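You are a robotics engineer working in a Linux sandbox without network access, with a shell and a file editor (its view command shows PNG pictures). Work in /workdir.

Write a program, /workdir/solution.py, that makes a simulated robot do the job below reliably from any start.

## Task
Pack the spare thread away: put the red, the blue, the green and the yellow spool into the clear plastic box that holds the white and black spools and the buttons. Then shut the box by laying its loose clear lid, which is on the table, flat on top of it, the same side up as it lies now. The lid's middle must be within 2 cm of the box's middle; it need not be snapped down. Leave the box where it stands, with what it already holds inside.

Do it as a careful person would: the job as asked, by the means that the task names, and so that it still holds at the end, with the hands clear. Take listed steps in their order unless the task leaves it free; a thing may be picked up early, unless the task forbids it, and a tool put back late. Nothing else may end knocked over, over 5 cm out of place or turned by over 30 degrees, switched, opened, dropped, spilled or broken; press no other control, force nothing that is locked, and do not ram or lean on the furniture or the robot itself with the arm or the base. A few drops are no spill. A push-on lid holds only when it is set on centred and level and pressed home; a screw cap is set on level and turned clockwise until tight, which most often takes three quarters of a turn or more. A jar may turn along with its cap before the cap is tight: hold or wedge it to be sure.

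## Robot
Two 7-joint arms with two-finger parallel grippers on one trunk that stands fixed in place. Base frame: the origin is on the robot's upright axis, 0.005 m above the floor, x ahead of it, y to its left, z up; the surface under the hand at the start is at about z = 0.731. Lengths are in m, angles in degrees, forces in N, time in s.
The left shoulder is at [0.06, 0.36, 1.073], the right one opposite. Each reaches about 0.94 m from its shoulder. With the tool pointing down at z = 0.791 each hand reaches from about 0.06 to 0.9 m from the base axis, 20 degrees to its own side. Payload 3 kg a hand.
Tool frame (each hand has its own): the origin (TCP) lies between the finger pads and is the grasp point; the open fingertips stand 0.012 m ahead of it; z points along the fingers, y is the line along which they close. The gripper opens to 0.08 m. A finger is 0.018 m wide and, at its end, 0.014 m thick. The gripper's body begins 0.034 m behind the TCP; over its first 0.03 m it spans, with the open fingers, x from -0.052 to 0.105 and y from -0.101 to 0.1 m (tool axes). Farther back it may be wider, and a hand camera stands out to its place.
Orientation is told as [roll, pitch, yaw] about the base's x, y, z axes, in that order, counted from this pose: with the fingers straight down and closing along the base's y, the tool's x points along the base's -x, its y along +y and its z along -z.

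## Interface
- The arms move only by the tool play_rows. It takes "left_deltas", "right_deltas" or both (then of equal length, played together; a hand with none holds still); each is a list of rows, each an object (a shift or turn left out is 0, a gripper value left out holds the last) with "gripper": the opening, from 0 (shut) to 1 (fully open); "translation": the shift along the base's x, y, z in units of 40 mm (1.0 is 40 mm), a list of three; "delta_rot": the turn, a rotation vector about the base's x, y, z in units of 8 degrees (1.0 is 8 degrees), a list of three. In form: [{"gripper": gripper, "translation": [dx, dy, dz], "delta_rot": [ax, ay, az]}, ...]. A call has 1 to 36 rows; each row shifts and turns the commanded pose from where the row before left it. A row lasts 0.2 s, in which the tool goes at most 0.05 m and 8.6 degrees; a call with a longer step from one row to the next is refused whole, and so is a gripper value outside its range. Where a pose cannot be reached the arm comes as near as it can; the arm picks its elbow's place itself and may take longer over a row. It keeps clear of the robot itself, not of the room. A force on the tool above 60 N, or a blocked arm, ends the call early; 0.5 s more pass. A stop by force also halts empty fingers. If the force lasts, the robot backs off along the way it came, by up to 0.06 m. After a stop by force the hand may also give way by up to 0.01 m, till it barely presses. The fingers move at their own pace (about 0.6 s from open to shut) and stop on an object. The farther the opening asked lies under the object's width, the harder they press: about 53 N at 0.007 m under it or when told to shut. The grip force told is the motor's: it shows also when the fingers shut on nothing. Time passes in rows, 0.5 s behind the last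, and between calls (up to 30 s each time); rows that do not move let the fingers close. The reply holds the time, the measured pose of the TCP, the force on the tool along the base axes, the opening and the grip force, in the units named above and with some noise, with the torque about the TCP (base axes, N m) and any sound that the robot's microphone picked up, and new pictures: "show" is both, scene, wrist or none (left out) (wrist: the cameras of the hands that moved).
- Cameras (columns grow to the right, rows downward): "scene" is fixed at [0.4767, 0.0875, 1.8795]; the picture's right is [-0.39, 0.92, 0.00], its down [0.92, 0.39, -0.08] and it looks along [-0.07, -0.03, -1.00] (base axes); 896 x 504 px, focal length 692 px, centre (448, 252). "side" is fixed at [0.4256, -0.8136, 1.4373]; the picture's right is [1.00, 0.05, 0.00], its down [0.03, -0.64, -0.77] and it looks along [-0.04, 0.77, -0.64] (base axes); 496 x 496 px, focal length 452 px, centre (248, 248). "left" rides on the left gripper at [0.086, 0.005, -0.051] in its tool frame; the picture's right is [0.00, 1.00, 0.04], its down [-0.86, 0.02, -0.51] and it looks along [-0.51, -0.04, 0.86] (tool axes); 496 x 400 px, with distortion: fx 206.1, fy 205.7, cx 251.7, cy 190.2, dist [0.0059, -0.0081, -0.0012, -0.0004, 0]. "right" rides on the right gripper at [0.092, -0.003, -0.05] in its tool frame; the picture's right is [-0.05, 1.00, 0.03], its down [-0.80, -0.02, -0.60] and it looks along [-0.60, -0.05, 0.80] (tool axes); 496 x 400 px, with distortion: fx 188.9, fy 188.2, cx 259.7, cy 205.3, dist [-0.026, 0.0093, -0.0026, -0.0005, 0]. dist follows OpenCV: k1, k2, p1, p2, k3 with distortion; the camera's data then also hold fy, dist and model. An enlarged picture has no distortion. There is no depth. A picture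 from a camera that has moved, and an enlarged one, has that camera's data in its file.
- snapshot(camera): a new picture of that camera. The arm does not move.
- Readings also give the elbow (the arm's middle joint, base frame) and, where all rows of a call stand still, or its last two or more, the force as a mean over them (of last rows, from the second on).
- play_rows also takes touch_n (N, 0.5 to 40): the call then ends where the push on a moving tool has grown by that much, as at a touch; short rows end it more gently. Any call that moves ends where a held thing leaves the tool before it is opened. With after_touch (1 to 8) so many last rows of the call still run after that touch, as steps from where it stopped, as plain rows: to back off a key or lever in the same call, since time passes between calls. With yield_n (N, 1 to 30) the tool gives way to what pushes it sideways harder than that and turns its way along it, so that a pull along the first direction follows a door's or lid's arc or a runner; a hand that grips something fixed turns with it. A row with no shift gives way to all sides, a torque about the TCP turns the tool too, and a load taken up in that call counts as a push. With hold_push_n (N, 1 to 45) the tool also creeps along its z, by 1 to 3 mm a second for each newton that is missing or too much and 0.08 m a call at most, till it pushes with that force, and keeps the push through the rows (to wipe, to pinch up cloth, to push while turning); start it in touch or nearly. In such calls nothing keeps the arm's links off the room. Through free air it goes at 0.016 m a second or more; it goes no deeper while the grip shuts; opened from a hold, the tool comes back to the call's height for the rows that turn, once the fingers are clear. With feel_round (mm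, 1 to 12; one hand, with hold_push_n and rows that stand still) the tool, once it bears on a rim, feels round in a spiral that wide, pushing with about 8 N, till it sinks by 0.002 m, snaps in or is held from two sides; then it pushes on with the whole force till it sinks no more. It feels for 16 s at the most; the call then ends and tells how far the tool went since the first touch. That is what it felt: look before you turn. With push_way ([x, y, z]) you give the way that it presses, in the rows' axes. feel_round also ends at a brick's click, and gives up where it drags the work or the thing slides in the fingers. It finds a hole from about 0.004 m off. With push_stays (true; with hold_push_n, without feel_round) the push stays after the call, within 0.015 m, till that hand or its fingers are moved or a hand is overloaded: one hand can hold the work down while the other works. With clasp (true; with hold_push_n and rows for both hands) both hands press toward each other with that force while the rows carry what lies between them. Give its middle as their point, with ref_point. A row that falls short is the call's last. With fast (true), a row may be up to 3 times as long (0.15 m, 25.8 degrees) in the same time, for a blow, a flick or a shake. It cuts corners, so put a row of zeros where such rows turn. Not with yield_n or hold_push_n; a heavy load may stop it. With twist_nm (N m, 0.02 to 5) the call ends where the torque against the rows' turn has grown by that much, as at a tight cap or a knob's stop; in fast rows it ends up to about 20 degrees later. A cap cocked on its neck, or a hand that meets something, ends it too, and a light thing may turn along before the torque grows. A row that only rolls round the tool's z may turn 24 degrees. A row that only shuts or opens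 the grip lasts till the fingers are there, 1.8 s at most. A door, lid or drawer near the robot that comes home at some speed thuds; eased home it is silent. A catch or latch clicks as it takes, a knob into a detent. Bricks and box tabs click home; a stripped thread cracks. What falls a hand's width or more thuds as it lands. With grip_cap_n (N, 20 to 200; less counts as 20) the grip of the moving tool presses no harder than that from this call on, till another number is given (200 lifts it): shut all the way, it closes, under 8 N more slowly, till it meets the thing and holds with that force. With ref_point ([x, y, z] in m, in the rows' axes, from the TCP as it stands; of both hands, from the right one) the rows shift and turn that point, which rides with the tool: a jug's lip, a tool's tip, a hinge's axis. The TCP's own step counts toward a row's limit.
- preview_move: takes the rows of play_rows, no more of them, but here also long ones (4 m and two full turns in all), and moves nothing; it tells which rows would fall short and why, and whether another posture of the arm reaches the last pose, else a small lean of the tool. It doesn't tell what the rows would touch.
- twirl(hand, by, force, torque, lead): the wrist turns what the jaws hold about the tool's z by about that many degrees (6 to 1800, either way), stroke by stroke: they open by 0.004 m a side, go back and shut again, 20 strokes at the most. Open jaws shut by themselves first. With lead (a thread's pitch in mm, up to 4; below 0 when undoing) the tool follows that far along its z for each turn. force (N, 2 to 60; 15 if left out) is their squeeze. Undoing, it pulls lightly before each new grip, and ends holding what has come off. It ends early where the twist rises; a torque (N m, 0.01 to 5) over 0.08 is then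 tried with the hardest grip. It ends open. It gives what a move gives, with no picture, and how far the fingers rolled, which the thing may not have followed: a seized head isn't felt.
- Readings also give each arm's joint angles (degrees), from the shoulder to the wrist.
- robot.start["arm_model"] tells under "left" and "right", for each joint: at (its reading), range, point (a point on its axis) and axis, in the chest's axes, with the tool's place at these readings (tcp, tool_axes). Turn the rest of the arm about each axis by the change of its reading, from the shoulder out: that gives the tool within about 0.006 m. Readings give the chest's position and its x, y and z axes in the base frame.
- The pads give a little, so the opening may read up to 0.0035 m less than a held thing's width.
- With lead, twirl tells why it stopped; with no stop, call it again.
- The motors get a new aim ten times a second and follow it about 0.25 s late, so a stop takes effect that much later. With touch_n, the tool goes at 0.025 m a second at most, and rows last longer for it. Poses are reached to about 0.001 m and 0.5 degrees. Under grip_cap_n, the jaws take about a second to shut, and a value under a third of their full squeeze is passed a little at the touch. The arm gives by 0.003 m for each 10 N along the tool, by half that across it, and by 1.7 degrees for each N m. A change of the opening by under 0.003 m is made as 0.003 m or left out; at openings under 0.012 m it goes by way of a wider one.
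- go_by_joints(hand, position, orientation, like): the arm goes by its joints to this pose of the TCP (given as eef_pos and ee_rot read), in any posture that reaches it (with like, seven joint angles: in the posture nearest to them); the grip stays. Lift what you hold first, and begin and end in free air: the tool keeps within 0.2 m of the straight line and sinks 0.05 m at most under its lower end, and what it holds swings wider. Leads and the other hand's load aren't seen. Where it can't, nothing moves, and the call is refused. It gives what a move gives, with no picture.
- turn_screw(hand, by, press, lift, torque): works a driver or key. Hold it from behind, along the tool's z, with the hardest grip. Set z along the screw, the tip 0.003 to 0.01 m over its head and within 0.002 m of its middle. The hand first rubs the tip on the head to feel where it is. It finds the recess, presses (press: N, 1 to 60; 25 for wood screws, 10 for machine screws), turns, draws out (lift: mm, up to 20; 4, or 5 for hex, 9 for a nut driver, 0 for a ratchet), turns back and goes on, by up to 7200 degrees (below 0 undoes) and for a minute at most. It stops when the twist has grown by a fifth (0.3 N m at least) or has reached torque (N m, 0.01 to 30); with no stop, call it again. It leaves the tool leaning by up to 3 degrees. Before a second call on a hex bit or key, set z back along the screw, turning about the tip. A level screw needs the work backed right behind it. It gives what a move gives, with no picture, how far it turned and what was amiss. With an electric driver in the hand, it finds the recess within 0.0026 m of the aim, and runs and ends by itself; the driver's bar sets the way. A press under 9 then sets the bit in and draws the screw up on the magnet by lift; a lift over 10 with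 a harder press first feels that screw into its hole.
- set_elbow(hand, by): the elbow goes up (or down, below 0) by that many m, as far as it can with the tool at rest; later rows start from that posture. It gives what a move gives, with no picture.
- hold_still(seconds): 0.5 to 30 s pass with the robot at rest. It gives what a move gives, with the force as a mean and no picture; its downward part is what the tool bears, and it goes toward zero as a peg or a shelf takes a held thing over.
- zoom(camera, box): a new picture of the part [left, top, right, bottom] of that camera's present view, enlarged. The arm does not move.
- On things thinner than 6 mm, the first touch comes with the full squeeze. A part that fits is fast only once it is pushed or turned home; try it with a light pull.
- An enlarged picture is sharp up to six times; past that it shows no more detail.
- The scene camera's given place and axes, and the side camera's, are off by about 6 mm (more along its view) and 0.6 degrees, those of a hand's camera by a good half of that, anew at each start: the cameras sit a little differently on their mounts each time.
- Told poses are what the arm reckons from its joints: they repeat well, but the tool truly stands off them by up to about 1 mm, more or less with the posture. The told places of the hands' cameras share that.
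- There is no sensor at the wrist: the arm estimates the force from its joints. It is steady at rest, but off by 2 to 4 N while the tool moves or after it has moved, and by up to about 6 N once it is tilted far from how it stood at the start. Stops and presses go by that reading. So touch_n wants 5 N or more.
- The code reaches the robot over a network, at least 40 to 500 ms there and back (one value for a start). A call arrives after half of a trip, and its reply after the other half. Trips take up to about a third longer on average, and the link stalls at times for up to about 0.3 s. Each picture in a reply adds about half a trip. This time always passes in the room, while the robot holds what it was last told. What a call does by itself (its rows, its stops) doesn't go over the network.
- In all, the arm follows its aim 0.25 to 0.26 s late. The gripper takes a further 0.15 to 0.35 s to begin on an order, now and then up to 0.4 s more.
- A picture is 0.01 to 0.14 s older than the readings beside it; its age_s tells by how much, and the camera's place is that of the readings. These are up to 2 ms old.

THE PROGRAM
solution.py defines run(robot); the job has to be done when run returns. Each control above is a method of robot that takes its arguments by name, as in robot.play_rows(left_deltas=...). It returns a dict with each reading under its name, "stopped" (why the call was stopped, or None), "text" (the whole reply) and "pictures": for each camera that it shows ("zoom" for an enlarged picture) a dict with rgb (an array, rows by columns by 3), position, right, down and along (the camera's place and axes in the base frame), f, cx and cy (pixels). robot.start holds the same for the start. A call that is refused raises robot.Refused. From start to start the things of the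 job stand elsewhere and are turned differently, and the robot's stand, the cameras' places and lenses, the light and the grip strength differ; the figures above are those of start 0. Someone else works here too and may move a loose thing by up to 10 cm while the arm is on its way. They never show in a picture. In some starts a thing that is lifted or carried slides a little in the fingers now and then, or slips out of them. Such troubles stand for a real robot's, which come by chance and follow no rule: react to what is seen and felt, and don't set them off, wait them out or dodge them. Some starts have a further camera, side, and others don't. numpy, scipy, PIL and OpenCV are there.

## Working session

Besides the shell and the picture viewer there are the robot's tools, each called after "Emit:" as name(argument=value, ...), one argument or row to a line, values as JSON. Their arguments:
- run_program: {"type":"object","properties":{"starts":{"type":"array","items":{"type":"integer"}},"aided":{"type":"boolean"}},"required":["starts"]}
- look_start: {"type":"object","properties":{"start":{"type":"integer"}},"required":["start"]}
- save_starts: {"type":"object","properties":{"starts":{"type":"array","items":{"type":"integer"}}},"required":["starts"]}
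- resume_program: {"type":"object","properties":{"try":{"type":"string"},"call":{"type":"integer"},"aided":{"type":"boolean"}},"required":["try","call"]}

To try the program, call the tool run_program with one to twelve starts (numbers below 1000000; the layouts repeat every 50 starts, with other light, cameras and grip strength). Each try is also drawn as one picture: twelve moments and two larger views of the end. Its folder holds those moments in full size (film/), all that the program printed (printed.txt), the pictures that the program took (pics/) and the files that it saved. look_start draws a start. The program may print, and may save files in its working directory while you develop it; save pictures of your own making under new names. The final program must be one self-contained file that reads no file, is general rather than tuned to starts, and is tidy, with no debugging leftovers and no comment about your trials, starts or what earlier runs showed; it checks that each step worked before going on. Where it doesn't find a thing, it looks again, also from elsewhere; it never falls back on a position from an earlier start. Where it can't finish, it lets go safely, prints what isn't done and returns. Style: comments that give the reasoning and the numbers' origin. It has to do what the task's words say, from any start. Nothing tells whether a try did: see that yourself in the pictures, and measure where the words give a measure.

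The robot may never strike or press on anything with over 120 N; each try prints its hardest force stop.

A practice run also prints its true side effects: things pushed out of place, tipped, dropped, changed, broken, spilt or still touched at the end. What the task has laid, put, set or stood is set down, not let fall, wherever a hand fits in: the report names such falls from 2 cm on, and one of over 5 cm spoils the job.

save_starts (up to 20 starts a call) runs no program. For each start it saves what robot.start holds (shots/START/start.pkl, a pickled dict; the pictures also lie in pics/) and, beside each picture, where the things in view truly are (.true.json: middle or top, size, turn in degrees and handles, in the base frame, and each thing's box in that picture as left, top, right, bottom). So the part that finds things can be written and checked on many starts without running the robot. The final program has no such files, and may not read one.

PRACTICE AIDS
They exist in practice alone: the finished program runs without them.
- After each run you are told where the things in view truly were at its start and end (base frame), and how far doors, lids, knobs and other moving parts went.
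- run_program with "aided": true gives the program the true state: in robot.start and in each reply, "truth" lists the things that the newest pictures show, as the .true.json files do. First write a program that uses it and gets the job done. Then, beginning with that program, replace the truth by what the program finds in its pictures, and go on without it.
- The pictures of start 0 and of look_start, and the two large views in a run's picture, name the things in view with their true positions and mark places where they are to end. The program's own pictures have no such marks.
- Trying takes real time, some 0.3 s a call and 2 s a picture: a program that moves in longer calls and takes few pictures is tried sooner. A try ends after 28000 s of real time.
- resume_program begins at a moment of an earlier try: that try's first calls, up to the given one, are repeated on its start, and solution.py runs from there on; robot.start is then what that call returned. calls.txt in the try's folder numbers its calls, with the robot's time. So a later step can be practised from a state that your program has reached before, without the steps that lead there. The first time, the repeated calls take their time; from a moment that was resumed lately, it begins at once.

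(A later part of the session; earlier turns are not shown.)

```bash
cd /workdir && cat src/a_geom.py src/b_calib.py src/c_colour.py src/d_clear.py
```

```text
from collections import namedtuple
from itertools import islice, product
from operator import itemgetter

import cv2
import numpy as np
from scipy import ndimage
from scipy.optimize import least_squares
from scipy.spatial.transform import Rotation

HANDS = ("left", "right")
OTHER = {"left": "right", "right": "left"}
SIDE = {"left": 1, "right": -1}
SHOULDER = {hand: np.array([0.06, 0.36 * SIDE[hand], 1.073]) for hand in HANDS}
DOWN = np.diag([-1.0, 1.0, -1.0])  # tool axes at roll = pitch = yaw = 0
UP = np.array([0.0, 0.0, 1.0])
SIGNS = np.array([[1, 1], [1, -1], [-1, -1], [-1, 1]])
OPEN = 0.08  # the gripper's full opening
GRIP_FORCE = 35  # ample for a spool of a few grams, and short of the full squeeze
CLASP_FORCE = 20  # on the lid's edges: well over the 4 N by which the force estimate may be off

# The things keep their proportions while their sizes vary, so shapes are shares of the length.
Shape = namedtuple("Shape", "width height")
BOX = Shape(width=0.682, height=0.341)
LID = Shape(width=0.692, height=0.040)
CORNER = 0.07  # the rounded corners
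LID_TO_BOX = 1.022  # the lid's skirt goes round the rim
BOX_LENGTHS = np.linspace(0.196, 0.244, 13)  # 0.22 m, give or take the stated 8 percent and some more
BOX_FLOOR = 0.004  # its thickness
SPOOL_HEIGHT = 0.227  # 0.05 m beside a box of 0.22 m
SPOOL_RADIUS = 0.25  # of the spool's height
SOMETHING_DARK = 2e-4  # half the area of the black spool's top; the box has more in it and the lid has less

WOOD_TINT = np.array([0.09, 0.33])  # of the pale table top under white light; see tint()
# The three main directions in which the wood's (logarithmic) colour varies, each divided by how much it does.
UNLIKE_GRAIN = np.array([[0.6, -0.78, 0.19], [-0.63, -0.32, 0.71], [0.49, 0.54, 0.68]]) / [[0.007], [0.015], [0.07]]
# Each thread's first hue, span of hues and least strength of tint. Yellow has the wood's hue but is much stronger.
THREADS = {"red": (-30, 82, 0.3), "blue": (215, 85, 0.17), "green": (115, 85, 0.17), "yellow": (58, 47, 0.52)}


# ---------------------------------------------------------------- geometry

def turn(axis, degrees):
    return Rotation.from_euler(axis, degrees, degrees=True).as_matrix()


def turn2(degrees):
    c, s = np.cos(np.radians(degrees)), np.sin(np.radians(degrees))
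    return np.array([[c, -s], [s, c]])


def tool_axes(yaw, pitch=0.0):
    """Fingers down, the camera on the side opposite to `yaw`; a pitch below 0 leans the hand that way."""
    return turn("z", yaw) @ turn("y", pitch) @ DOWN


def at_height(xy, z):
    xy = np.asarray(xy, float)[..., :2]
    return np.concatenate([xy, np.full(xy.shape[:-1] + (1,), z)], -1)


def ring(n):
    a = np.arange(n) * 2 * np.pi / n
    return np.c_[np.cos(a), np.sin(a)]


def length(v):
    return np.linalg.norm(v, axis=-1)


class Grid:
    """A level patch of the room as a picture: rows run along x, columns along y."""

    def __init__(self, centre, half, cell):
        self.cell = cell
        n = np.round(np.broadcast_to(half, 2) / cell).astype(int)
        self.origin = np.asarray(centre, float)[:2] - n * cell
        self.xy = self.origin + cell * np.moveaxis(np.indices(2 * n + 1), 0, -1)

    def read(self, image, xy):
        index = (np.asarray(xy) - self.origin) / self.cell
        return ndimage.map_coordinates(image, np.moveaxis(index, -1, 0), order=1, output=np.float32)


class View:
    """An undistorted picture. `mount` is the camera's mounting error (turn, shift), which all
    pictures of that camera share and which the calibration changes in place."""

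    def __init__(self, picture, mount):
        self.rgb = picture["rgb"].astype(np.float32)
        self.focal, self.centre = picture["f"], np.array([picture["cx"], picture["cy"]]) - 0.5
        self.told_axes = np.array([picture["right"], picture["down"], picture["along"]]).T
        self.told_place = np.array(picture["position"])
        self.mount = mount

    @property
    def axes(self):
        return self.told_axes @ cv2.Rodrigues(self.mount[:3])[0]

    @property
    def place(self):
        return self.told_place + self.told_axes @ self.mount[3:]

    def pixel(self, points):
        q = (points - self.place) @ self.axes
        return q[..., :2] / np.maximum(q[..., 2:], 1e-3) * self.focal + self.centre

    def on_plane(self, pixels, z):
        ray = at_height((pixels - self.centre) / self.focal, 1.0) @ self.axes.T
        return self.place[:2] + ray[..., :2] * (z - self.place[2]) / ray[..., 2:]

    def shows(self, pixels):
        return np.all((pixels >= 1) & (pixels <= np.array(self.rgb.shape[1::-1]) - 2), -1)

    def from_above(self, grid, z):
        """The picture laid on the plane at height z, and the mask of what it covers."""
        pixels = self.pixel(at_height(grid.xy, z)).astype(np.float32)
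        blur = 0.4 * grid.cell * self.focal / (self.place[2] - z)  # against aliasing
        rgb = cv2.GaussianBlur(self.rgb, (0, 0), blur) if blur > 0.5 else self.rgb
        return cv2.remap(rgb, pixels, None, cv2.INTER_LINEAR, borderMode=cv2.BORDER_REPLICATE), self.shows(pixels)


def smooth(image, sigma):
    return cv2.GaussianBlur(image.astype(np.float32), (0, 0), sigma)


# ------------------------------------------------------------- calibration

def grain(view, grid, z):
    """The fine pattern of the plane, free of light and shade; clipped so that clutter doesn't outweigh wood."""
    rgb, covered = view.from_above(grid, z)
    grey = np.log(rgb.mean(-1) + 10)
    return np.clip(smooth(grey, 1) - smooth(grey, 4), -0.04, 0.04) * covered, covered, rgb


def rough_table_height(scene, hand, centre):
    """The height at which two cameras see the same pattern, allowing 3 cm for their mounting errors."""
    inner, outer = Grid(centre, 0.21, 0.003), Grid(centre, 0.24, 0.003)
    heights = hand.place[2] - np.arange(0.16, 0.62, 0.005)
    likeness = [cv2.matchTemplate(grain(scene, outer, z)[0], grain(hand, inner, z)[0], cv2.TM_CCORR_NORMED).max()
                for z in heights]
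    return heights[np.argmax(likeness)], max(likeness)


def tie_points(a, b, centre, z, slack):
    """Pixels of two views that show the same bit of bare wood, sought `slack` mm around."""
    grid, r = Grid(centre, 0.26, 0.001), 22
    (grain_a, has_a, rgb), (grain_b, has_b, _) = grain(a, grid, z), grain(b, grid, z)
    if (has_a & has_b).mean() < 0.03:
        return np.zeros((0, 2)), np.zeros((0, 2))
    usable = ndimage.minimum_filter(has_a & has_b, 2 * r + 1)
    bare = is_wood(smooth(rgb, 1.2), wood_colour(rgb[has_a & has_b]), 0.6, 0.06)
    usable &= ndimage.uniform_filter(bare.astype(np.float32), 2 * r + 1) > 0.99
    pairs, far = [], r + slack
    for i in range(far, len(usable) - far, r):
        for j in range(far, len(usable) - far, r):
            if not usable[i, j]:
                continue
            match = cv2.matchTemplate(grain_b[i - far:i + far + 1, j - far:j + far + 1],
                                      grain_a[i - r:i + r + 1, j - r:j + r + 1], cv2.TM_CCOEFF_NORMED)
            u, v = np.unravel_index(match.argmax(), match.shape)
            if match[u, v] > 0.45 and 0 < u < 2 * slack and 0 < v < 2 * slack:
                shift = np.array([u + vertex(*match[u - 1:u + 2, v]), v + vertex(*match[u, v - 1:v + 2])]) - slack
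                pairs.append((grid.xy[i, j], grid.xy[i, j] + shift * grid.cell))
    pairs = at_height(np.reshape(pairs, (-1, 2, 2)), z)
    return a.pixel(pairs[:, 0]), b.pixel(pairs[:, 1])


def vertex(before, peak, after):
    """Where a parabola through three samples peaks, counted from the middle one."""
    return 0.5 * (before - after) / np.minimum(before - 2 * peak + after, -1e-9)


def calibrate(pairs, mounts, z):
    """Adjust the mounts and the table's height till all pairs (view, view, place) agree on the wood.

    The hand cameras look from several known poses, which ties everything to the arms' own frame.
    Gives the height and, for each pair, the number of ties that agree within a millimetre."""
    names = list(mounts)
    # Stated mounting errors: 0.6 degrees and 6 mm (more along the view), a good half of that on the hands.
    spread = np.concatenate([np.array([0.01, 0.01, 0.01, 0.006, 0.006, 0.012]) * (0.6 if n in HANDS else 1)
                             for n in names])
    x = np.concatenate([mounts[n] for n in names] + [[z]])

    def gaps(x):
        for k, name in enumerate(names):
            mounts[name][:] = x[6 * k:6 * k + 6]
        return [a.on_plane(pa, x[-1]) - b.on_plane(pb, x[-1]) for (a, b, _), (pa, pb) in zip(pairs, ties)]

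    for slack, scales in ((36, (0.01, 0.003, 0.001)), (5, (0.001, 0.0006))):
        ties = [tie_points(a, b, centre, x[-1], slack) for a, b, centre in pairs]
        for scale in scales:
            # False matches lose their weight step by step. The ties of one picture share the arm's
            # error of up to a millimetre, so each counts as if it were good to only 2 mm.
            weight = 1 / np.sqrt(1 + (length(np.concatenate(gaps(x))) / scale) ** 2)[:, None] / 0.002
            x = least_squares(lambda x: np.r_[(np.concatenate(gaps(x)) * weight).ravel(), x[:-1] / spread],
                              x, x_scale=0.01, max_nfev=6).x
        agreeing = [int((length(g) < 0.001).sum()) for g in gaps(x)]
    return x[-1], agreeing


# ------------------------------------------------------------------ colour

def tint(rgb):
    """Colour without brightness: (red against green, yellow against blue) of the logarithms."""
    r, g, b = np.moveaxis(np.log(rgb + 8), -1, 0)
    return np.stack([(r - g) / 2 ** 0.5, (r + g - 2 * b) / 6 ** 0.5], -1)


def wood_colour(pixels):
    """The table top's colour: brighter than the floor, and yellower than the white arms or anything clear."""
    pixels = pixels.reshape(-1, 3)[::5]
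    pixels = pixels[pixels.mean(-1) >= 0.55 * np.percentile(pixels.mean(-1), 80)]
    yellow = tint(pixels)[:, 1]
    low, high = np.percentile(yellow, [55, 85])
    return np.median(pixels[(yellow >= low) & (yellow <= high)], 0)


def saturation(rgb, wood):
    """How much of the wood's tint a pixel has: 1 for bare wood, 0 for grey."""
    return tint(rgb) @ tint(wood) / length(tint(wood)) ** 2


def is_wood(rgb, wood, palest, hue_slack):
    """Wood has one hue however it is lit. Clear plastic makes it paler and adds a little of the room's colour."""
    share = saturation(rgb, wood)
    off_hue = length(tint(rgb) - share[..., None] * tint(wood))
    return (off_hue < hue_slack) & (share > palest) & (share < 1.7) & (rgb.mean(-1) > 0.5 * wood.mean())


# ------------------------------------------------- the clear box and its lid

class Slab:
    """An upright rounded rectangle: the box or the lid. `yaw` is the direction of its long sides."""

    def __init__(self, shape, centre, yaw, size, foot):
        self.shape, self.centre, self.yaw, self.size, self.foot = shape, np.array(centre, float), yaw, size, foot
        self.half = size * np.array([0.5, 0.5 * shape.width])
        self.top = foot + size * shape.height

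    def moved(self, centre, yaw=None, foot=None):
        return Slab(self.shape, centre, self.yaw if yaw is None else yaw, self.size,
                    self.foot if foot is None else foot)

    def is_at(self, other, within):
        """Whether the middles are that close, and the turn between the two moves no end farther either."""
        return max(length(self.centre - other.centre), abs(np.radians(self.yaw - other.yaw)) * self.half[0]) < within

    def distance(self, xy):
        """From the outline; below 0 inside."""
        return rectangle_distance(xy, self.centre, self.yaw, self.half)

    def side(self, k, share, eye):
        """Points (`share` from -1 to 1) on the straight part of side k's silhouette as seen from `eye`,
        the outward normal, and whether that silhouette is the upper edge rather than the foot."""
        normal, along = turn2(self.yaw + 90 * k).T
        out, across = self.half[k % 2], self.half[1 - k % 2] - CORNER * self.size
        upper = (eye[:2] - self.centre) @ normal < out
        xy = self.centre + normal * out + np.outer(share * across, along)
        return at_height(xy, self.top - 0.001 if upper else self.foot + 0.001), at_height(normal, 0.0), upper


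def rectangle_distance(xy, centre, yaw, half):
    over = np.abs((np.asarray(xy) - centre) @ turn2(yaw)) - half
    return length(np.maximum(over, 0)) + np.minimum(over.max(-1), 0)


def veil(rgb):
    """Grows with each sheet of clear plastic: it adds more blue than red on wood, and more of both on dark things."""
    logs = np.log(rgb + 8)
    return logs[..., 2] - 0.6 * logs[..., 0]


def unveiling(view, grid, z, before=None):
    """In the plane at height z: the way in which the veil thins, or the veil that was added since a view `before`.
    A sheet's edge takes about 0.008 a millimetre away; steeper edges count no more."""
    rgb, covered = view.from_above(grid, z)
    added = veil(smooth(rgb, 0.7)) - (veil(smooth(before.from_above(grid, z)[0], 0.7)) if before else 0)
    slope = -np.stack(np.gradient(added, grid.cell), -1)
    return slope * (covered / np.maximum(length(slope), 8))[..., None]


def paling(view, grid, z):
    """The same for a search among clutter, from the wood's tint alone. Also gives where wood shows, and the grey."""
    rgb, covered = view.from_above(grid, z)
    wood = wood_colour(rgb[covered] if covered.any() else rgb)
    wooden = is_wood(smooth(rgb, 0.7), wood, 0.2, 0.14) & covered
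    slope = np.stack(np.gradient(np.log(np.clip(saturation(smooth(rgb, 1.2), wood), 0.2, 2))), -1)
    # The plastic takes 20 to 40 % of the tint away over about three cells.
    slope *= (ndimage.binary_erosion(wooden, iterations=2) / np.maximum(length(slope), 0.05))[..., None]
    return slope, wooden, rgb.mean(-1)


def outline_match(slope, cell, half, yaw):
    """For each place, the mean outward slope along the straight parts of a rectangle round it."""
    r = int(length(half) / cell) + 1
    kernel = np.zeros((2 * r + 1, 2 * r + 1, 2), np.float32)
    for k, count in enumerate((60, 90, 60, 90)):
        normal, along = turn2(yaw + 90 * k).T
        points = half[k % 2] * normal + np.outer(np.linspace(-0.83, 0.83, count) * half[1 - k % 2], along)
        np.add.at(kernel, tuple(np.round(points / cell).astype(int).T + r), normal / 300)
    return sum(cv2.filter2D(np.float32(slope[..., i]), -1, kernel[..., i], borderType=cv2.BORDER_CONSTANT)
               for i in (0, 1))


def best_outlines(slope, grid, shape, sizes, yaws, foot):
    """(match from 0 to 1, slab) for the slabs whose outline the slopes follow, the best first."""
    best, choice = np.zeros(grid.xy.shape[:2]), np.zeros(grid.xy.shape)
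    for yaw, size in product(yaws, sizes):
        match = outline_match(slope, grid.cell, Slab(shape, (0, 0), yaw, size, foot).half, yaw)
        choice[match > best] = yaw, size
        best = np.maximum(best, match)
    while best.max() > 0.2:
        peak = np.unravel_index(best.argmax(), best.shape)
        yield best[peak], Slab(shape, grid.xy[peak], *choice[peak], foot)
        best[length(grid.xy - grid.xy[peak]) < 0.1] = 0


def clear_candidates(view, grid, shape, sizes, foot):
    """Where a wide view may show the box or the lid, as (slab, dark area inside it), the likeliest first.
    Top and foot are matched together, which keeps the box's rim from being taken for its floor."""
    top = foot + shape.height * np.mean(sizes)
    slope, wooden, grey = paling(view, grid, top)
    slope = (slope + paling(view, grid, foot)[0]) / 2
    found = []
    for match, slab in islice(best_outlines(slope, grid, shape, sizes, range(0, 180, 4), foot), 5):
        inside = slab.distance(grid.xy) < -0.025
        dark = (grey[inside] < 0.55 * np.median(grey[inside])).sum() * grid.cell ** 2
        found.append((match * min(1, wooden[inside].mean() / 0.6), slab, dark))  # wood must show through
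    return [entry[1:] for entry in sorted(found, key=itemgetter(0), reverse=True)]


def edge_near(view, points, normal):
    """The straight edge within 3.5 mm of a row of points: its ends, and its strength from 0 to 1.
    The box's walls may be paler or darker than the wood, so any colour step counts that is the same all along."""
    step = 0.0005
    offsets = np.arange(-15, 16) * step  # 8 more at either end for the filter
    pixels = view.pixel(points[:, None] + offsets[:, None] * normal).astype(np.float32)
    shown = view.shows(pixels).all(1)
    if shown.mean() < 0.3:
        return None, 0.0
    strip = np.log(cv2.remap(view.rgb, pixels[shown], None, cv2.INTER_LINEAR) + 8) @ UNLIKE_GRAIN.T
    slope = ndimage.gaussian_filter(strip, (2, 1.6, 0), order=(0, 1, 0))
    slope = np.float32(slope / np.hypot(length(slope), 0.7)[..., None])  # a glint counts no more than a plain edge
    rows, columns = np.indices(slope.shape[:2], np.float32)
    tilt = np.linspace(-1, 1, len(rows), dtype=np.float32)[:, None]
    leans = np.arange(-4, 4.5, 0.5, dtype=np.float32)
    lines = length([cv2.remap(slope, columns + lean * tilt, rows, cv2.INTER_LINEAR).mean(0) for lean in leans])
    i, j = np.unravel_index(lines[:, 8:-8].argmax(), lines[:, 8:-8].shape)
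    offset = offsets[j + 8] + step * (np.clip(vertex(*lines[i, j + 7:j + 10]), -1, 1) + leans[i] * np.array([-1, 1]))
    return points[shown][[0, -1]] + np.outer(offset, normal), float(lines[i, j + 8])


def fit_slab(slab, views):
    """Fit a slab that is known to about 3 mm to its edges in the views."""
    edges = []
    for view, k in product(views, range(4)):
        points, normal, upper = slab.side(k, np.linspace(-1, 1, 120), view.place)
        ends, strength = edge_near(view, points, normal)
        if strength > 0.2:
            # The box's foot is rounded, so its silhouette there is only a hint.
            edges.append((view, k, view.pixel(ends), strength * (1 if upper or slab.shape is LID else 0.2)))

    def varied(mm):
        return Slab(slab.shape, slab.centre + mm[:2] / 1000, slab.yaw + mm[2] / 2, slab.size + mm[3] / 1000, slab.foot)

    def misses(mm):
        result = [0.01 * mm]  # what no edge tells stays as it was
        for view, k, pixels, weight in edges:
            (point,), normal, _ = varied(mm).side(k, np.zeros(1), view.place)
            result.append(1000 * weight * (view.on_plane(pixels, point[2]) - point[:2]) @ normal[:2])
        return np.concatenate(result)

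    return varied(least_squares(misses, np.zeros(4), loss="soft_l1", f_scale=0.4).x)


def clear_thing_near(guess, views, sizes):
    """The box or the lid, measured in close views from above that were aimed at a guess, or None.
    The search goes by the level sheet, the box's floor or the lid's top, which is paler than the wood in any light."""
    grid = Grid(guess.centre, 0.16, 0.0015)
    slope = np.mean([unveiling(view, grid, guess.foot if guess.shape is BOX else guess.top) for view in views], 0)
    found = best_outlines(slope, grid, guess.shape, sizes, guess.yaw + np.arange(-9, 10, 1.5), guess.foot)
    match, slab = next(found, (0, None))
    return fit_slab(slab, views) if match > 0.72 else None


def lid_around(guess, views, before=(None, None)):
    """The lid within about 0.1 m of a guess, turned any way, or None. Given the same views from `before`
    it came there, only what has changed counts, so that the box's rim can't be taken for it."""
    grid = Grid(guess.centre, 0.2, 0.002)
    level = guess.top - 0.003  # seen aslant, the outline is partly that of the skirt's lower edge
    slope = np.mean([unveiling(view, grid, level, earlier) for view, earlier in zip(views, before)], 0)
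    found = best_outlines(slope, grid, LID, [guess.size], guess.yaw + np.arange(-90, 90, 2), guess.foot)
    match, lid = next(found, (0, None))
    return lid if match > 0.55 else None
```

```bash
cd /workdir && cat src/e_spools.py; cat dev.py; cat hook_slip.py; cat hook_tip.py; cat ed.py sm.py
```

```text
# ------------------------------------------------------------------ spools

# `axis` is the direction in which a spool lies, or None when it stands. White and black have the colour None.
Spool = namedtuple("Spool", "colour xy axis")


def colour_masks(rgb, wood):
    """Where each thread's colour shows. The wood's known tint takes the camera's colour cast out."""
    true = tint(rgb) - tint(wood) + WOOD_TINT
    hue = np.degrees(np.arctan2(true[..., 1], true[..., 0]))
    return {name: ((hue - first) % 360 < span) & (length(true) > least) for name, (first, span, least) in THREADS.items()}


def standing_spools(view, grid, top, radius):
    """Even discs with a dark hole in the middle, in the plane of the spools' tops."""
    rgb, covered = view.from_above(grid, top)
    if covered.mean() < 0.02:
        return []
    rgb = smooth(rgb, 0.8)
    logs = np.moveaxis(np.log(rgb + 8), -1, 0)
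    grey = logs.max(0)
    wood = wood_colour(rgb[covered])
    masks, wooden = colour_masks(rgb, wood), is_wood(rgb, wood, 0.3, 0.12)
    pit = smooth(grey, 5) - smooth(grey, 2)
    found = []
    for xy in grid.xy[(pit > 0.08) & (pit == ndimage.maximum_filter(pit, 9)) & ndimage.minimum_filter(covered, 19)]:
        patch = Grid(xy, 0.4 * radius, 0.0005).xy
        shade = grid.read(grey, patch)
        xy = patch[shade <= (shade.min() + np.percentile(shade, 80)) / 2].mean(0)
        hole, face = xy + 0.12 * radius * ring(6), xy + 0.6 * radius * ring(16)
        depth = grid.read(grey, face).min() - grid.read(grey, hole).max() - 0.5 * np.ptp(grid.read(grey, face))
        if depth < 0.2:
            continue
        # Behind a spool's top its colour ends. Round a knot in the wood or a chip on a board it goes on.
        behind = xy + 1.4 * radius * ring(24)[ring(24) @ (xy - view.place[:2]) >= 0]
        step = np.max([np.abs(grid.read(log, behind) - grid.read(log, face).mean()) for log in logs], 0)
        # Seen aslant the top pales, but then the side shows, between the top and the foot.
        foot = view.on_plane(view.pixel(at_height(xy, top - 4 * radius)), top)
        parts = [face] + [foot + 0.4 * radius * ring(16)] * bool(length(foot - xy) > 2.2 * radius)
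        colour = next((name for part in parts for name, mask in masks.items() if grid.read(mask, part).mean() > 0.6), None)
        if colour:
            apart = grid.read(masks[colour], behind).mean() <= 0.03 + 0.5 * grid.read(wooden, behind).mean()
        else:  # the white top can merge with a glare, but its hole is far darker than a knot
            apart = np.median(step) > 0.14 or depth > 0.5
        if apart:
            found.append(Spool(colour, xy, None))
    return found


def dark_spools(views, grid, top, radius):
    """Looking straight through the black spool's hole, a camera sees no dark spot in it. But its top is a dark disc
    on which the views agree, unlike the black button, which is smaller and lies lower."""
    dark = True
    for view in views:
        rgb, covered = view.from_above(grid, top)
        dark = dark & covered & (smooth(rgb, 1.5).mean(-1) < 0.55 * wood_colour(rgb[covered]).mean())
    depth = ndimage.distance_transform_edt(ndimage.binary_closing(dark, iterations=2)) * grid.cell
    cores, count = ndimage.label(depth > 0.75 * radius)
    return [Spool(None, grid.xy[cores == k + 1].mean(0), None) for k in range(count)]


def lying_spools(view, grid, table, height, expected):
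    """Patches of a thread's colour with a spool's outline and wood all round. Tool handles are slimmer.
    A colour that is `expected` here, having been carried here, may also show in part."""
    radius = SPOOL_RADIUS * height
    rgb, covered = view.from_above(grid, table + 1.8 * radius)  # the level of the thread that shows best
    if covered.mean() < 0.02:
        return []
    wood, rgb = wood_colour(rgb[covered]), smooth(rgb, 0.8)
    wooden, found = is_wood(rgb, wood, 0.2, 0.14), []
    for name, mask in colour_masks(rgb, wood).items():
        patches, _ = ndimage.label(ndimage.binary_opening(mask & covered, iterations=3))
        areas = np.bincount(patches.ravel()) * grid.cell ** 2 / (2 * radius * height)
        for k in np.flatnonzero((areas > 0.45) & (areas < 1.5)):  # as shares of a spool's outline; a button has 0.3
            patch = patches == k
            spread, axes = np.linalg.eigh(np.cov(grid.xy[patch].T))
            wide, long = np.sqrt(12 * spread) / [2 * radius, height]  # the sides of a rectangle with that spread
            around = ndimage.binary_dilation(patch, iterations=14) & ~ndimage.binary_dilation(patch, iterations=6)
            # The flanks look pale, which narrows the patch, and an end face may lengthen it.
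            whole = 0.78 < long < 1.3 and 0.55 * long < wide < 1.2 and areas[k] > 0.94 * long * wide
            on_wood = wooden[around].mean() * covered[around].all()
            if (whole and on_wood > 0.65) or (name in expected and on_wood > 0.4):
                found.append(Spool(name, grid.xy[patch].mean(0), np.degrees(np.arctan2(axes[1, 1], axes[0, 1]))))
    return found


def spools_in(view, grid, table, height, expected=()):
    """Standing and lying spools. Seen aslant, a standing spool has a lying one's outline too."""
    standing = standing_spools(view, grid, table + height, SPOOL_RADIUS * height)
    lying = lying_spools(view, grid, table, height, expected)
    return standing + [spool for spool in lying if not near(spool, standing, height)]


def near(spool, others, within):
    """Those of the others that have its colour and are at its place."""
    return [other for other in others if other.colour == spool.colour and length(other.xy - spool.xy) < within]


def same_lie(a, b):
    """Whether two sightings agree well enough for a grip planned on one to suit the other."""
    if a.axis is None or b.axis is None:
        return a.axis is b.axis and length(a.xy - b.xy) < 0.007
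    return abs((a.axis - b.axis + 90) % 180 - 90) <= 15 and length(a.xy - b.xy) < 0.009


def meeting_height(views, first, second, z):
    """The height, near z, at which two views' rays to the same spools' holes meet."""
    levels = z + np.linspace(-0.005, 0.005, 21)
    found = []
    for pair in [(a, b) for a in first for b in near(a, second, 0.005) if a.axis is None and b.axis is None]:
        a, b = (np.array([view.on_plane(view.pixel(at_height(spool.xy, z)), level) for level in levels])
                for view, spool in zip(views, pair))
        found.append(levels[length(a - b).argmin()])
    return np.median(found or [z])


def drift(spools, top, earlier, later):
    """How far the spools have moved, all alike and by up to 5 cm, between views from the same poses.
    Matching the pattern of their tops works through the lid too."""
    places = np.array([spool.xy for spool in spools])
    inner, outer = Grid(places.mean(0), 0.14, 0.002), Grid(places.mean(0), 0.19, 0.002)
    tops = length(inner.xy[:, :, None] - places).min(-1) < 0.017
    match = sum(cv2.matchTemplate(grain(b, outer, top)[0], grain(a, inner, top)[0] * tops, cv2.TM_CCORR)
                for a, b in zip(earlier, later))
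    return outer.xy[np.unravel_index(match.argmax(), match.shape)] - inner.origin


def litter_in(slab, views, margin):
    """The points inside the box or the lid that no view shows bare, and their share of all points there.
    Glare and shadows move with the camera; buttons don't."""
    grid = Grid(slab.centre, 0.14, 0.002)
    litter = inside = slab.distance(grid.xy) < -margin
    for view in views:
        rgb = smooth(view.from_above(grid, slab.foot + BOX_FLOOR)[0], 0.7)
        bare = cv2.medianBlur(rgb.astype(np.uint8), 25).astype(np.float32)  # over 5 cm; a button is 2 cm across
        contrast = np.abs(np.log((rgb + 8) / (bare + 8))).max(-1) + length(tint(rgb) - tint(bare))
        litter = litter & (contrast > 0.1)  # three times that of the wood's grain
    litter = ndimage.binary_opening(litter, iterations=2)
    return grid.xy[litter], litter.sum() / inside.sum()



# ======================= development only
import pickle as _pk, time as _tm, traceback as _tb, sys as _sys
_run=run
_LOG=[];_T={}
def _r(v,n=3): return np.round(np.asarray(v,float),n).tolist()
class _Spy:
    def __init__(s,r):
        s.r=r;s.start=r.start;s.Refused=r.Refused;s.out=open('log.txt','w');s.clock=0;s.n=0;s.truth=r.start.get('truth',[]);s.last={}
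    def p(s,*a): print(f'{s.n}|{s.clock}',*a,file=s.out,flush=True)
    def __getattr__(s,name):
        def f(**k):
            s.n+=1
            rep=getattr(s.r,name)(**k);s.clock=rep.get('clock',s.clock)
            if rep.get('stopped'): s.p('STOP',name,rep['stopped'][:100])
            for l in rep['text'].split('\n'):
                if 'reach' in l or 'sound' in l or 'heard' in l: s.p('TEXT',l[:200])
            if name=='zoom':
                fr=_sys._getframe(2);tag=fr.f_code.co_name
                while tag in('overhead_views','lookouts','<listcomp>','box_views'): fr=fr.f_back;tag=fr.f_code.co_name
                s.truth=rep.get('truth',[])
                pic=dict(rep['pictures']['zoom']);pic['rgb']=cv2.imencode('.png',pic['rgb'])[1]
                _LOG.append(dict(cam=k['camera'],tag=tag,pic=pic,truth=s.truth,n=s.n))
            return rep
        return f
def run(robot):
    spy=_Spy(robot);G=globals();J={}
    def tru(n): return [t for t in spy.truth if t['name']==n]
    def serr(s):
        if s is None: return None
        t=tru('clear sewing box' if s.shape is BOX else 'sewing box lid')
        if not t: return _r([*s.centre,s.yaw,s.size],4)
        t=t[0];return 'err',_r(np.r_[(s.centre-t['centre'][:2])*1000,(s.yaw-t['yaw']+90)%180-90,(s.size-t['size'][0])*1000],1)
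    def sp(S):
        T=np.array([t['centre'][:2] for t in tru('thread spool')]).reshape(-1,2)
        return ' '.join(f"{(s.colour or '-')[0]}{'' if s.axis is None else 'L%d'%s.axis}({s.xy[0]:.3f},{s.xy[1]:.3f})"+(f"e{length(T-s.xy).min()*1000:.0f}" if len(T) else '') for s in S)
    def wrap(o,n,fn):
        f=G[n] if o is None else getattr(o,n)
        def g(*a,**k):
            r=f(*a,**k);spy.p(f'[{len(_LOG)-1}]',n,*fn(r,*a));return r
        if o is None: G[n]=g
        else: setattr(o,n,g)
    def hs(a,h): return h[0],_r(a.pose(h).place,4),a.state[h+'_force'],a.gap(h)
    wrap(Job,'__init__',lambda r,j,_:[J.update(j=j)])
    wrap(None,'rough_table_height',lambda r,*a:[_r(r)])
    wrap(None,'calibrate',lambda r,*a:[_r(r[0],4),r[1]])
    wrap(Job,'find_lid',lambda r,*a:[serr(r)])
    wrap(Job,'inspect_box',lambda r,j,g:[r,serr(j.room.box),sp(j.room.inside),_r(j.room.spool_height or 0,4),[t['size'][2] for t in tru('thread spool')][:1],len(j.room.litter),[t['foot_top_z'] for t in tru('clear sewing box')]])
    wrap(Job,'note_spools',lambda r,*a:[sp(r)])
    wrap(Room,'best_grip',lambda r,m,s:[sp([s]),r[0],_r(r[1].place),round(yaw_of(r[1])),_r(r[1].axes[2,2],2),'clear',_r(m.clearance(r[1],r[2]+.022,[o for o in m.outside if o.colour!=s.colour])),_r(posture(r[0],r[1]),2)])
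    def spotinfo(r,m,h,g,rad,op):
        P=finger_points(op);xy=(P@r.axes.T+r.place)[:,:2]
        return [_r(r.place),round(yaw_of(r)),'own,wall,fing,litter',_r([min([m.from_spool(s,r.place[:2]) for s in m.inside])-rad,-m.box.distance(xy).max(),min([m.from_spool(s,xy[P[:,2]>-.01]).min() for s in m.inside]),length(m.litter-r.place[:2]).min(initial=1)-rad])]
    wrap(Room,'best_spot',spotinfo)
    wrap(Room,'best_push',lambda r,m,l:[_r(m.clasp_fault(l)),r and (r[0],_r(r[1].place),_r(r[2].place-r[1].place),_r(r[1].axes[2,2],2),_r(m.fault(r[0],r[1])))])
    wrap(Room,'lid_path',lambda r,m,l:[_r(l.centre),_r(r[4].centre),_r(r[-1].centre),round(r[-1].yaw-l.yaw),_r(max(strain(h,p) for at in r for h,p in clasp_poses(at,0).items())),'fault',_r(m.clasp_fault(l))])
    wrap(Arms,'feel',lambda r,a,h,g,*_:[h[0],_r((a.pose(h).place-g.place)*1000,1),a.state[h+'_force'],a.gap(h)])
    wrap(Job,'box_in_place',lambda r,*a:[r])
    wrap(Job,'squeeze',lambda r,j,l,i:[_r(r,1),*[_r(j.arms.force(h)-i[h],0) for h in HANDS]])
    wrap(None,'lid_around',lambda r,b,*a:[serr(r),r and _r([*(r.centre-b.centre)*1000,r.yaw-b.yaw],1)])
    _bo=best_outlines
    def bo(*a):
        r=list(islice(_bo(*a),5));spy.p('outlines',[round(float(m),2) for m,_ in r[:3]],r and serr(r[0][1]));return iter(r)
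    G['best_outlines']=bo
    #HOOK
    t0=_tm.process_time()
    try: _run(spy)
    except Exception: print(_tb.format_exc()[-350:])
    finally:
        spy.p('END cpu',round(_tm.process_time()-t0))
        _pk.dump(dict(log=_LOG,mounts=J['j'].arms.mounts,table=J['j'].room.table),open('log.pkl','wb'))
    Room.missing=lambda m:[]
    K=dict(n=0,case=None,lid=0,path=0)
    _fl=Job.find_lid;_lp=Room.lid_path;_sq=Job.squeeze
    CASES={(.528,.140):'off',(.591,.220):9,(.533,.152):6,(.545,.117):'turn',(.453,.140):1,(.519,-.011):8}
    def fl(j):
        K['case']=CASES[min(CASES,key=lambda c:length(j.room.box.centre-c))]
        l=_fl(j);K['lid']+=1
        return l.moved(l.centre+[.02,-.06]) if K['lid']==1 and K['case']==1 else l
    def lp(m,l):
        P=_lp(m,l);K['path']+=1;K['n']=0
        if K['path']==1 and K['case']=='off': P[-1]=P[-1].moved(P[-1].centre+[.018,-.025])
        if K['path']==1 and K['case']=='turn': P[-1]=P[-1].moved(P[-1].centre+[-.015,0],P[-1].yaw+12)
        return P
    def sq(j,l,i):
        K['n']+=1
        if K['path']==1 and K['n']-1==K['case']:
            a=j.arms;u=at_height(turn2(l.yaw)[:,0],0.)
            a.move({h:shifted(a.aim[h],SIDE[h]*.012*u) for h in HANDS});spy.p('LID DROPPED')
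        return _sq(j,l,i)
    Job.find_lid=fl;Room.lid_path=lp;Job.squeeze=sq
    Job.close_box=lambda j:None
    _mv=Arms.move;K=dict(n=0,m=0)
    def mv(a,goals,*r,**k):
        j=J['j']
        if j.held and _sys._getframe(1).f_code.co_name=='pack' and j.tried[-1].axis is None and K['n']<4:
            h,g=j.held;K['n']+=1
            sgn=1 if np.cos(np.radians(yaw_of(g)))>0 else -1
            _mv(a,{h:shifted(g,.02*UP)})
            _mv(a,{h:Pose(g.place+.01*UP,tool_axes(yaw_of(g),28))})
            a.fingers(h,.07);a.rest();a.rise();a.fingers(h,0);spy.p('TIPPED')
            raise Trouble('test tip')
        return _mv(a,goals,*r,**k)
    Arms.move=mv
def sub(f,a,b,n=1):
    f='/workdir/src/'+f if '/' not in f else f
    s=open(f).read(); assert a in s,(f,a); open(f,'w').write(s.replace(a,b,n))
def between(f,a,b,new):
    f='/workdir/src/'+f if '/' not in f else f
    s=open(f).read();i=s.index(a);j=s.index(b,i) if b else len(s);open(f,'w').write(s[:i]+new+s[j:])
import sys,re,glob
for d in sorted(sum([glob.glob(f'/workdir/runs/{a}*') for a in sys.argv[1:]],[])):
    T=open(d+'/log.txt').read().split('\n')
    g=lambda k:[l.split(k,1)[1].strip() for l in T if k in l]
    sq=[float(x.split()[0]) for x in g('] squeeze')]
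    cal=g('calibrate')[-1];ag=eval(cal.split(' ',1)[1])
    ib=[max(map(abs,eval(re.search(r'\[.*?\]',x).group())[:2])) for x in g('inspect_box') if x.startswith('True') and 'err' in x]
    sp=[eval(x.split('litter')[1]) for x in g('best_spot')]
    print(d[14:],'cal',sum(ag[:8]),sum(ag[8:]),'box',max(ib,default=-1),''.join(x[0] for x in g('inspect_box')),'inplace',''.join(x[0] for x in g('box_in_place')),
      'grip',min([float(x.split('clear ')[1].split()[0]) for x in g('best_grip')],default=9),'spot',[min(c) for c in zip(*sp)],'sq',sq and (min(sq[2:],default=0),max(sq)),'push',sum('None' not in x for x in g('best_push')),'lid',[x[x.rfind('['):] for x in g('lid_around')][-1:],'match',min([float(re.search(r'outlines \[([0-9.]*)',T[i-1]).group(1) or 0) for i,l in enumerate(T) if 'inspect_box True' in l or '] find_lid' in l]),*[x[:90] for x in g('TEXT')][:3])
```

```bash
cd /workdir && ls runs | tail -8; cat runs/022_start126/log.txt | cut -c1-220 | grep -v outlines | head -150; cat runs/022_start126/printed.txt
```

```text
020_start124
021_start115
021_start122
022_start115
022_start116
022_start122
022_start124
022_start126
0|0 [-1] __init__ None
6|9.9 [1] rough_table_height [0.8, 0.575]
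9|15.1 [2] rough_table_height [0.784, 0.595]
40|63.0 [13] calibrate 0.7985 [144, 69, 138, 60, 138, 57, 130, 69, 109, 145, 91, 122, 109, 148, 122, 145]
47|84.5 [16] inspect_box True ('err', [0.7, -0.0, -0.4, 0.2]) -(0.511,-0.029)e1 -(0.573,0.004)e0 0.0507 [0.05] 1086 [[0.798, 0.877]]
55|100.1 [19] find_lid ('err', [1.3, 0.1, 0.4, -2.3])
55|100.1 [19] best_push 0.0 None
64|114.6 [21] lid_around ('err', [1.3, 0.1, 0.4, -2.3]) [0.0, 0.0, 0.0]
69|119.7 [23] lid_around ('err', [1.3, 0.1, 0.4, -2.3]) [0.0, 0.0, 0.0]
71|130.4 STOP play_rows stopped in row 31 (left hand): the force on the tool changed by as much as was asked; the commanded 
71|130.4 [23] feel l [0.3, 0.2, 5.0] [0.1, -1.7, 1.4] 0.0801
74|140.8 STOP play_rows stopped in row 30 (right hand): the force on the tool changed by as much as was asked; the commanded
74|140.8 [23] feel r [-0.1, -0.2, 5.1] [-0.5, -0.9, 2.8] 0.0801
77|145.2 [23] squeeze 15.1 [-2.0, 15.0, 2.0] [-1.0, -16.0, -2.0]
78|146.0 [23] squeeze 18.3 [-3.0, 19.0, 3.0] [-0.0, -18.0, -2.0]
79|146.8 [23] squeeze 21.9 [-3.0, 23.0, 4.0] [-1.0, -21.0, -2.0]
79|146.8 [23] lid_path [0.42, -0.437] [0.476, -0.282] [0.52, -0.011] 68 0.0 fault 0.0
80|150.4 [23] squeeze 22.8 [-1.0, 23.0, -2.0] [-1.0, -23.0, -3.0]
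81|152.7 [23] squeeze 20.9 [-2.0, 21.0, -2.0] [0.0, -21.0, -2.0]
82|154.7 [23] squeeze 21.9 [-4.0, 22.0, -2.0] [3.0, -21.0, -2.0]
83|156.7 [23] squeeze 21.7 [-7.0, 20.0, -2.0] [5.0, -22.0, -2.0]
84|158.7 [23] squeeze 21.1 [-8.0, 19.0, -2.0] [7.0, -20.0, -1.0]
85|160.8 [23] squeeze 19.9 [-9.0, 17.0, -2.0] [9.0, -19.0, -2.0]
86|162.8 [23] squeeze 22.0 [-12.0, 18.0, -2.0] [9.0, -21.0, -2.0]
87|165.0 [23] squeeze 19.4 [-13.0, 14.0, -1.0] [12.0, -15.0, -1.0]
89|168.1 LID DROPPED
89|168.1 [23] squeeze 0.6 [-2.0, -0.0, -2.0] [0.0, 1.0, -2.0]
89|168.1 [23] squeeze 0.6 [-2.0, -0.0, -2.0] [0.0, 1.0, -2.0]
97|178.9 [25] lid_around None None
105|199.6 [28] inspect_box True ('err', [0.2, 1.5, -0.3, -1.5]) -(0.510,-0.029)e1 -(0.573,0.004)e0 0.0507 [0.05] 1108 [[0.798, 0.877]]
113|216.4 [31] find_lid ('err', [3.0, 2.0, 0.0, -4.5])
118|234.3 STOP play_rows stopped in row 24 (right hand): the force on the tool changed by as much as was asked; the commanded
119|236.0 STOP play_rows stopped in row 6 (right hand): the force on the tool changed by as much as was asked; the commanded 
119|236.0 [31] feel r [0.7, 0.2, 51.8] [0.9, -0.6, 3.3] 0.0798
129|258.1 [34] find_lid ('err', [0.8, -0.2, 0.4, -2.4])
136|287.4 STOP play_rows stopped in row 2 (right hand): the force on the tool changed by as much as was asked; the commanded 
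136|287.4 [34] feel r [0.0, 0.1, 3.1] [0.5, -2.6, 2.7] 0.0801
146|308.9 [37] find_lid ('err', [1.0, -0.0, 0.3, -2.3])
146|308.9 [37] best_push 0.0 None
155|325.0 [39] lid_around ('err', [-1.0, -0.0, 0.3, -2.3]) [-2.0, 0.0, 0.0]
160|330.2 [41] lid_around ('err', [1.0, 2.0, 0.3, -2.3]) [0.0, 2.0, 0.0]
162|341.9 [41] feel l [0.2, -0.3, -0.1] [-1.2, -0.1, 0.3] 0.0801
165|352.0 STOP play_rows stopped in row 29 (right hand): the force on the tool changed by as much as was asked; the commanded
165|352.0 [41] feel r [0.2, 0.2, 4.8] [-1.3, -1.1, 4.9] 0.0801
168|356.5 [41] squeeze 17.3 [-27.0, 17.0, 8.0] [2.0, -1.0, -1.0]
169|357.3 [41] squeeze 20.2 [-31.0, 20.0, 9.0] [4.0, -1.0, -1.0]
169|357.3 [41] lid_path [0.475, -0.224] [0.491, -0.146] [0.519, -0.01] -1 0.0 fault 0.0
170|361.0 [41] squeeze -1.0 [0.0, -1.0, -2.0] [-1.0, 0.0, -2.0]
170|361.0 [41] squeeze -1.0 [0.0, -1.0, -2.0] [-1.0, 0.0, -2.0]
178|373.1 [43] lid_around None None
186|393.7 [46] inspect_box True ('err', [-0.0, -0.3, -0.2, 0.3]) -(0.511,-0.029)e0 -(0.574,0.004)e0 0.0507 [0.05] 1096 [[0.798, 0.877]]
194|411.0 [49] find_lid ('err', [1.2, 0.6, 0.2, -2.2])
194|411.0 [49] best_push 0.0 None
203|426.0 [51] lid_around ('err', [-0.8, 0.6, 0.2, -2.2]) [-2.0, 0.0, 0.0]
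208|431.4 [53] lid_around ('err', [1.2, 2.6, 0.2, -2.2]) [0.0, 2.0, 0.0]
210|443.0 [53] feel l [-0.3, -0.2, 0.1] [-1.7, -0.5, 0.9] 0.0801
213|452.7 STOP play_rows stopped in row 27 (right hand): the force on the tool changed by as much as was asked; the commanded
213|452.7 [53] feel r [0.0, 0.4, 4.9] [-1.1, 0.1, 1.0] 0.0801
216|457.3 [53] squeeze 19.6 [-32.0, 17.0, 8.0] [3.0, -2.0, -0.0]
217|458.1 [53] squeeze 20.4 [-34.0, 17.0, 9.0] [3.0, -1.0, 0.0]
217|458.1 [53] lid_path [0.481, -0.227] [0.495, -0.148] [0.52, -0.01] -2 0.0 fault 0.0
218|461.8 [53] squeeze 0.8 [-1.0, 0.0, -3.0] [1.0, -1.0, -2.0]
218|461.8 [53] squeeze 0.8 [-1.0, 0.0, -3.0] [1.0, -1.0, -2.0]
226|474.0 [55] lid_around None None
234|494.4 [58] inspect_box True ('err', [-0.7, 0.1, -0.3, -0.7]) -(0.511,-0.029)e0 -(0.574,0.004)e0 0.0507 [0.05] 1106 [[0.798, 0.877]]
242|511.0 [61] find_lid ('err', [0.9, 0.7, 0.3, -2.3])
242|511.0 [61] best_push 0.0 None
251|526.4 [63] lid_around ('err', [0.9, 0.7, 0.3, -2.3]) [0.0, 0.0, 0.0]
256|532.0 [65] lid_around ('err', [0.9, 0.7, -1.7, -2.3]) [0.0, 0.0, -2.0]
258|543.1 STOP play_rows stopped in row 33 (left hand): the force on the tool changed by as much as was asked; the commanded 
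258|543.1 [65] feel l [0.3, 0.3, 4.5] [-1.2, -0.6, 1.6] 0.0801
261|553.6 STOP play_rows stopped in row 31 (right hand): the force on the tool changed by as much as was asked; the commanded
261|553.6 [65] feel r [0.3, 0.6, 4.6] [0.3, -1.3, 1.0] 0.0801
264|558.2 [65] squeeze 15.1 [-14.0, 8.0, 5.0] [13.0, -6.0, -4.0]
265|559.0 [65] squeeze 17.3 [-14.0, 9.0, 5.0] [16.0, -8.0, -3.0]
266|559.9 [65] squeeze 19.3 [-17.0, 12.0, 7.0] [17.0, -8.0, -3.0]
267|560.7 [65] squeeze 21.9 [-19.0, 12.0, 7.0] [19.0, -10.0, -3.0]
267|560.7 [65] lid_path [0.487, -0.227] [0.499, -0.148] [0.519, -0.01] -4 0.0 fault 0.0
268|564.4 [65] squeeze 22.1 [-20.0, 9.0, -3.0] [20.0, -10.0, -2.0]
269|565.6 [65] squeeze 22.1 [-20.0, 8.0, -0.0] [20.0, -10.0, -1.0]
270|566.8 [65] squeeze 23.6 [-23.0, 7.0, 0.0] [21.0, -11.0, -1.0]
271|568.0 [65] squeeze 22.3 [-21.0, 7.0, -1.0] [20.0, -11.0, -0.0]
272|569.3 [65] squeeze 22.5 [-21.0, 7.0, -2.0] [21.0, -10.0, -1.0]
273|570.5 [65] squeeze 22.4 [-20.0, 8.0, -2.0] [20.0, -10.0, -0.0]
274|571.7 [65] squeeze 22.9 [-20.0, 7.0, -2.0] [22.0, -12.0, -2.0]
275|572.9 [65] squeeze 22.7 [-21.0, 7.0, -2.0] [21.0, -10.0, -1.0]
276|574.2 [65] squeeze 22.0 [-20.0, 7.0, -1.0] [20.0, -12.0, -1.0]
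277|575.4 [65] squeeze 21.4 [-21.0, 6.0, -0.0] [19.0, -10.0, -1.0]
278|576.6 [65] squeeze 22.4 [-21.0, 8.0, -1.0] [20.0, -12.0, -1.0]
279|577.8 [65] squeeze 22.1 [-20.0, 8.0, 0.0] [21.0, -11.0, -1.0]
280|577.8 [66] box_in_place False
282|579.3 [67] box_in_place False
284|580.7 [68] box_in_place False
284|580.7 [68] squeeze 22.4 [-20.0, 8.0, 0.0] [21.0, -11.0, -1.0]
306|620.1 [70] lid_around None None
314|637.6 [73] inspect_box True ('err', [-0.0, -0.3, -0.2, 0.2]) -(0.511,-0.029)e0 -(0.574,0.004)e0 0.0507 [0.05] 1103 [[0.798, 0.877]]
322|653.0 [76] find_lid ('err', [1.7, 0.0, -0.4, -2.5])
322|653.0 [76] best_push 0.0 None
331|667.3 [78] lid_around ('err', [-0.3, 0.0, -0.4, -2.5]) [-2.0, 0.0, 0.0]
336|672.1 [80] lid_around ('err', [3.7, 2.0, -0.4, -2.5]) [2.0, 2.0, 0.0]
338|682.8 STOP play_rows stopped in row 32 (left hand): the force on the tool changed by as much as was asked; the commanded 
338|682.8 [80] feel l [0.2, -0.4, 4.3] [-0.6, -0.1, 0.4] 0.0801
341|693.0 STOP play_rows stopped in row 30 (right hand): the force on the tool changed by as much as was asked; the commanded
341|693.0 [80] feel r [0.1, 0.3, 4.7] [0.8, -1.8, 2.9] 0.0801
344|697.6 [80] squeeze 14.5 [-14.0, 7.0, 4.0] [12.0, -4.0, -2.0]
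345|698.4 [80] squeeze 17.6 [-16.0, 10.0, 5.0] [16.0, -6.0, -2.0]
346|699.2 [80] squeeze 20.5 [-18.0, 10.0, 6.0] [19.0, -7.0, -2.0]
346|699.2 [80] lid_path [0.491, -0.227] [0.501, -0.148] [0.52, -0.01] -4 0.0 fault 0.0
347|702.9 [80] squeeze 19.5 [-19.0, 9.0, -2.0] [17.0, -6.0, -4.0]
348|704.1 [80] squeeze 19.8 [-19.0, 7.0, -2.0] [17.0, -10.0, -2.0]
349|705.3 [80] squeeze 19.7 [-19.0, 7.0, -2.0] [17.0, -10.0, -2.0]
350|706.5 [80] squeeze 19.2 [-18.0, 8.0, -2.0] [16.0, -9.0, -2.0]
351|707.7 [80] squeeze 19.6 [-18.0, 6.0, -2.0] [18.0, -8.0, -2.0]
352|709.0 [80] squeeze 20.1 [-20.0, 5.0, -2.0] [18.0, -8.0, -1.0]
353|710.2 [80] squeeze 19.5 [-18.0, 6.0, -1.0] [17.0, -10.0, -3.0]
354|711.4 [80] squeeze 18.9 [-18.0, 6.0, -1.0] [16.0, -10.0, -2.0]
355|712.6 [80] squeeze 19.0 [-18.0, 6.0, -2.0] [17.0, -8.0, -0.0]
356|713.8 [80] squeeze 18.3 [-18.0, 6.0, -1.0] [16.0, -8.0, -2.0]
357|715.1 [80] squeeze 16.5 [-16.0, 5.0, -2.0] [15.0, -6.0, -3.0]
358|716.3 [80] squeeze 16.9 [-17.0, 5.0, -2.0] [14.0, -8.0, -2.0]
359|716.3 [81] box_in_place False
361|717.6 [82] box_in_place False
363|719.0 [83] box_in_place False
374|738.5 [85] lid_around ('err', [-2.0, -0.3, -0.2, -2.7]) [-2.0, 0.0, 0.0]
375|743.7 END cpu 84
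Looking again: the lid slipped
Looking again: the lid slipped
Looking again: the lid slipped
Looking again: the box doesn't show under the lid
```

```bash
cd /workdir && cat runs/022_start122/printed.txt | cut -c1-400; grep -v -e outlines -e squeeze runs/022_start122/log.txt | cut -c1-200 | tail -30
```

```text
Looking again: the right arm can't get there (it found no way there; nothing moved)
Looking again: the right arm can't get there (it found no way there; nothing moved)
Looking again: the right arm can't get there (it found no way there; nothing moved)
Looking again: the right arm can't get there (it found no way there; nothing moved)
Looking again: the right arm can't get there (it found no way there; nothing moved)
Not done: the spools are in the box, but the lid isn't on it.
0|0 [-1] __init__ None
6|10.4 [1] rough_table_height [0.714, 0.605]
9|16.3 [2] rough_table_height [0.692, 0.521]
40|62.2 [13] calibrate 0.7053 [56, 29, 58, 43, 54, 38, 48, 36, 102, 83, 41, 55, 97, 67, 102, 83]
47|82.5 [16] inspect_box True ('err', [-0.3, -0.2, -0.2, 0.1]) -(0.554,0.098)e1 -(0.509,0.143)e1 0.0448 [0.046] 950 [[0.705, 0.775]]
55|97.8 [19] find_lid ('err', [0.9, -1.1, 0.2, -2.4])
55|97.8 [19] best_push 0.0 None
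66|113.9 [21] lid_around ('err', [0.9, -1.1, 0.2, -2.4]) [0.0, -0.0, 0.0]
71|119.2 [23] lid_around ('err', [0.9, -1.1, 0.2, -2.4]) [0.0, -0.0, 0.0]
73|129.6 STOP play_rows stopped in row 29 (left hand): the force on the tool changed by as much as was asked; the commanded 
73|129.6 [23] feel l [0.2, -0.1, 6.2] [-0.6, 0.9, 0.5] 0.08
76|139.4 STOP play_rows stopped in row 27 (right hand): the force on the tool changed by as much as was asked; the commanded
76|139.4 [23] feel r [0.1, -0.0, 4.7] [1.5, 1.6, 0.3] 0.08
82|146.4 [23] lid_path [0.405, -0.352] [0.489, -0.173] [0.528, 0.14] -5 0.0 fault 0.0
95|172.3 [24] box_in_place True
106|190.0 [26] lid_around ('err', [-1.3, 0.8, 0.8, -3.4]) [18.0, -24.0, 0.0]
114|197.2 [28] lid_around ('err', [-1.3, 0.8, 0.8, -3.4]) [18.0, -24.0, 0.0]
122|204.6 [30] lid_around ('err', [-1.3, 0.8, 0.8, -3.4]) [18.0, -24.0, 0.0]
130|211.9 [32] lid_around ('err', [-1.3, 0.8, 0.8, -3.4]) [18.0, -24.0, 0.0]
138|219.2 [34] lid_around ('err', [-1.3, 0.8, 0.8, -3.4]) [18.0, -24.0, 0.0]
141|225.3 END cpu 28
```

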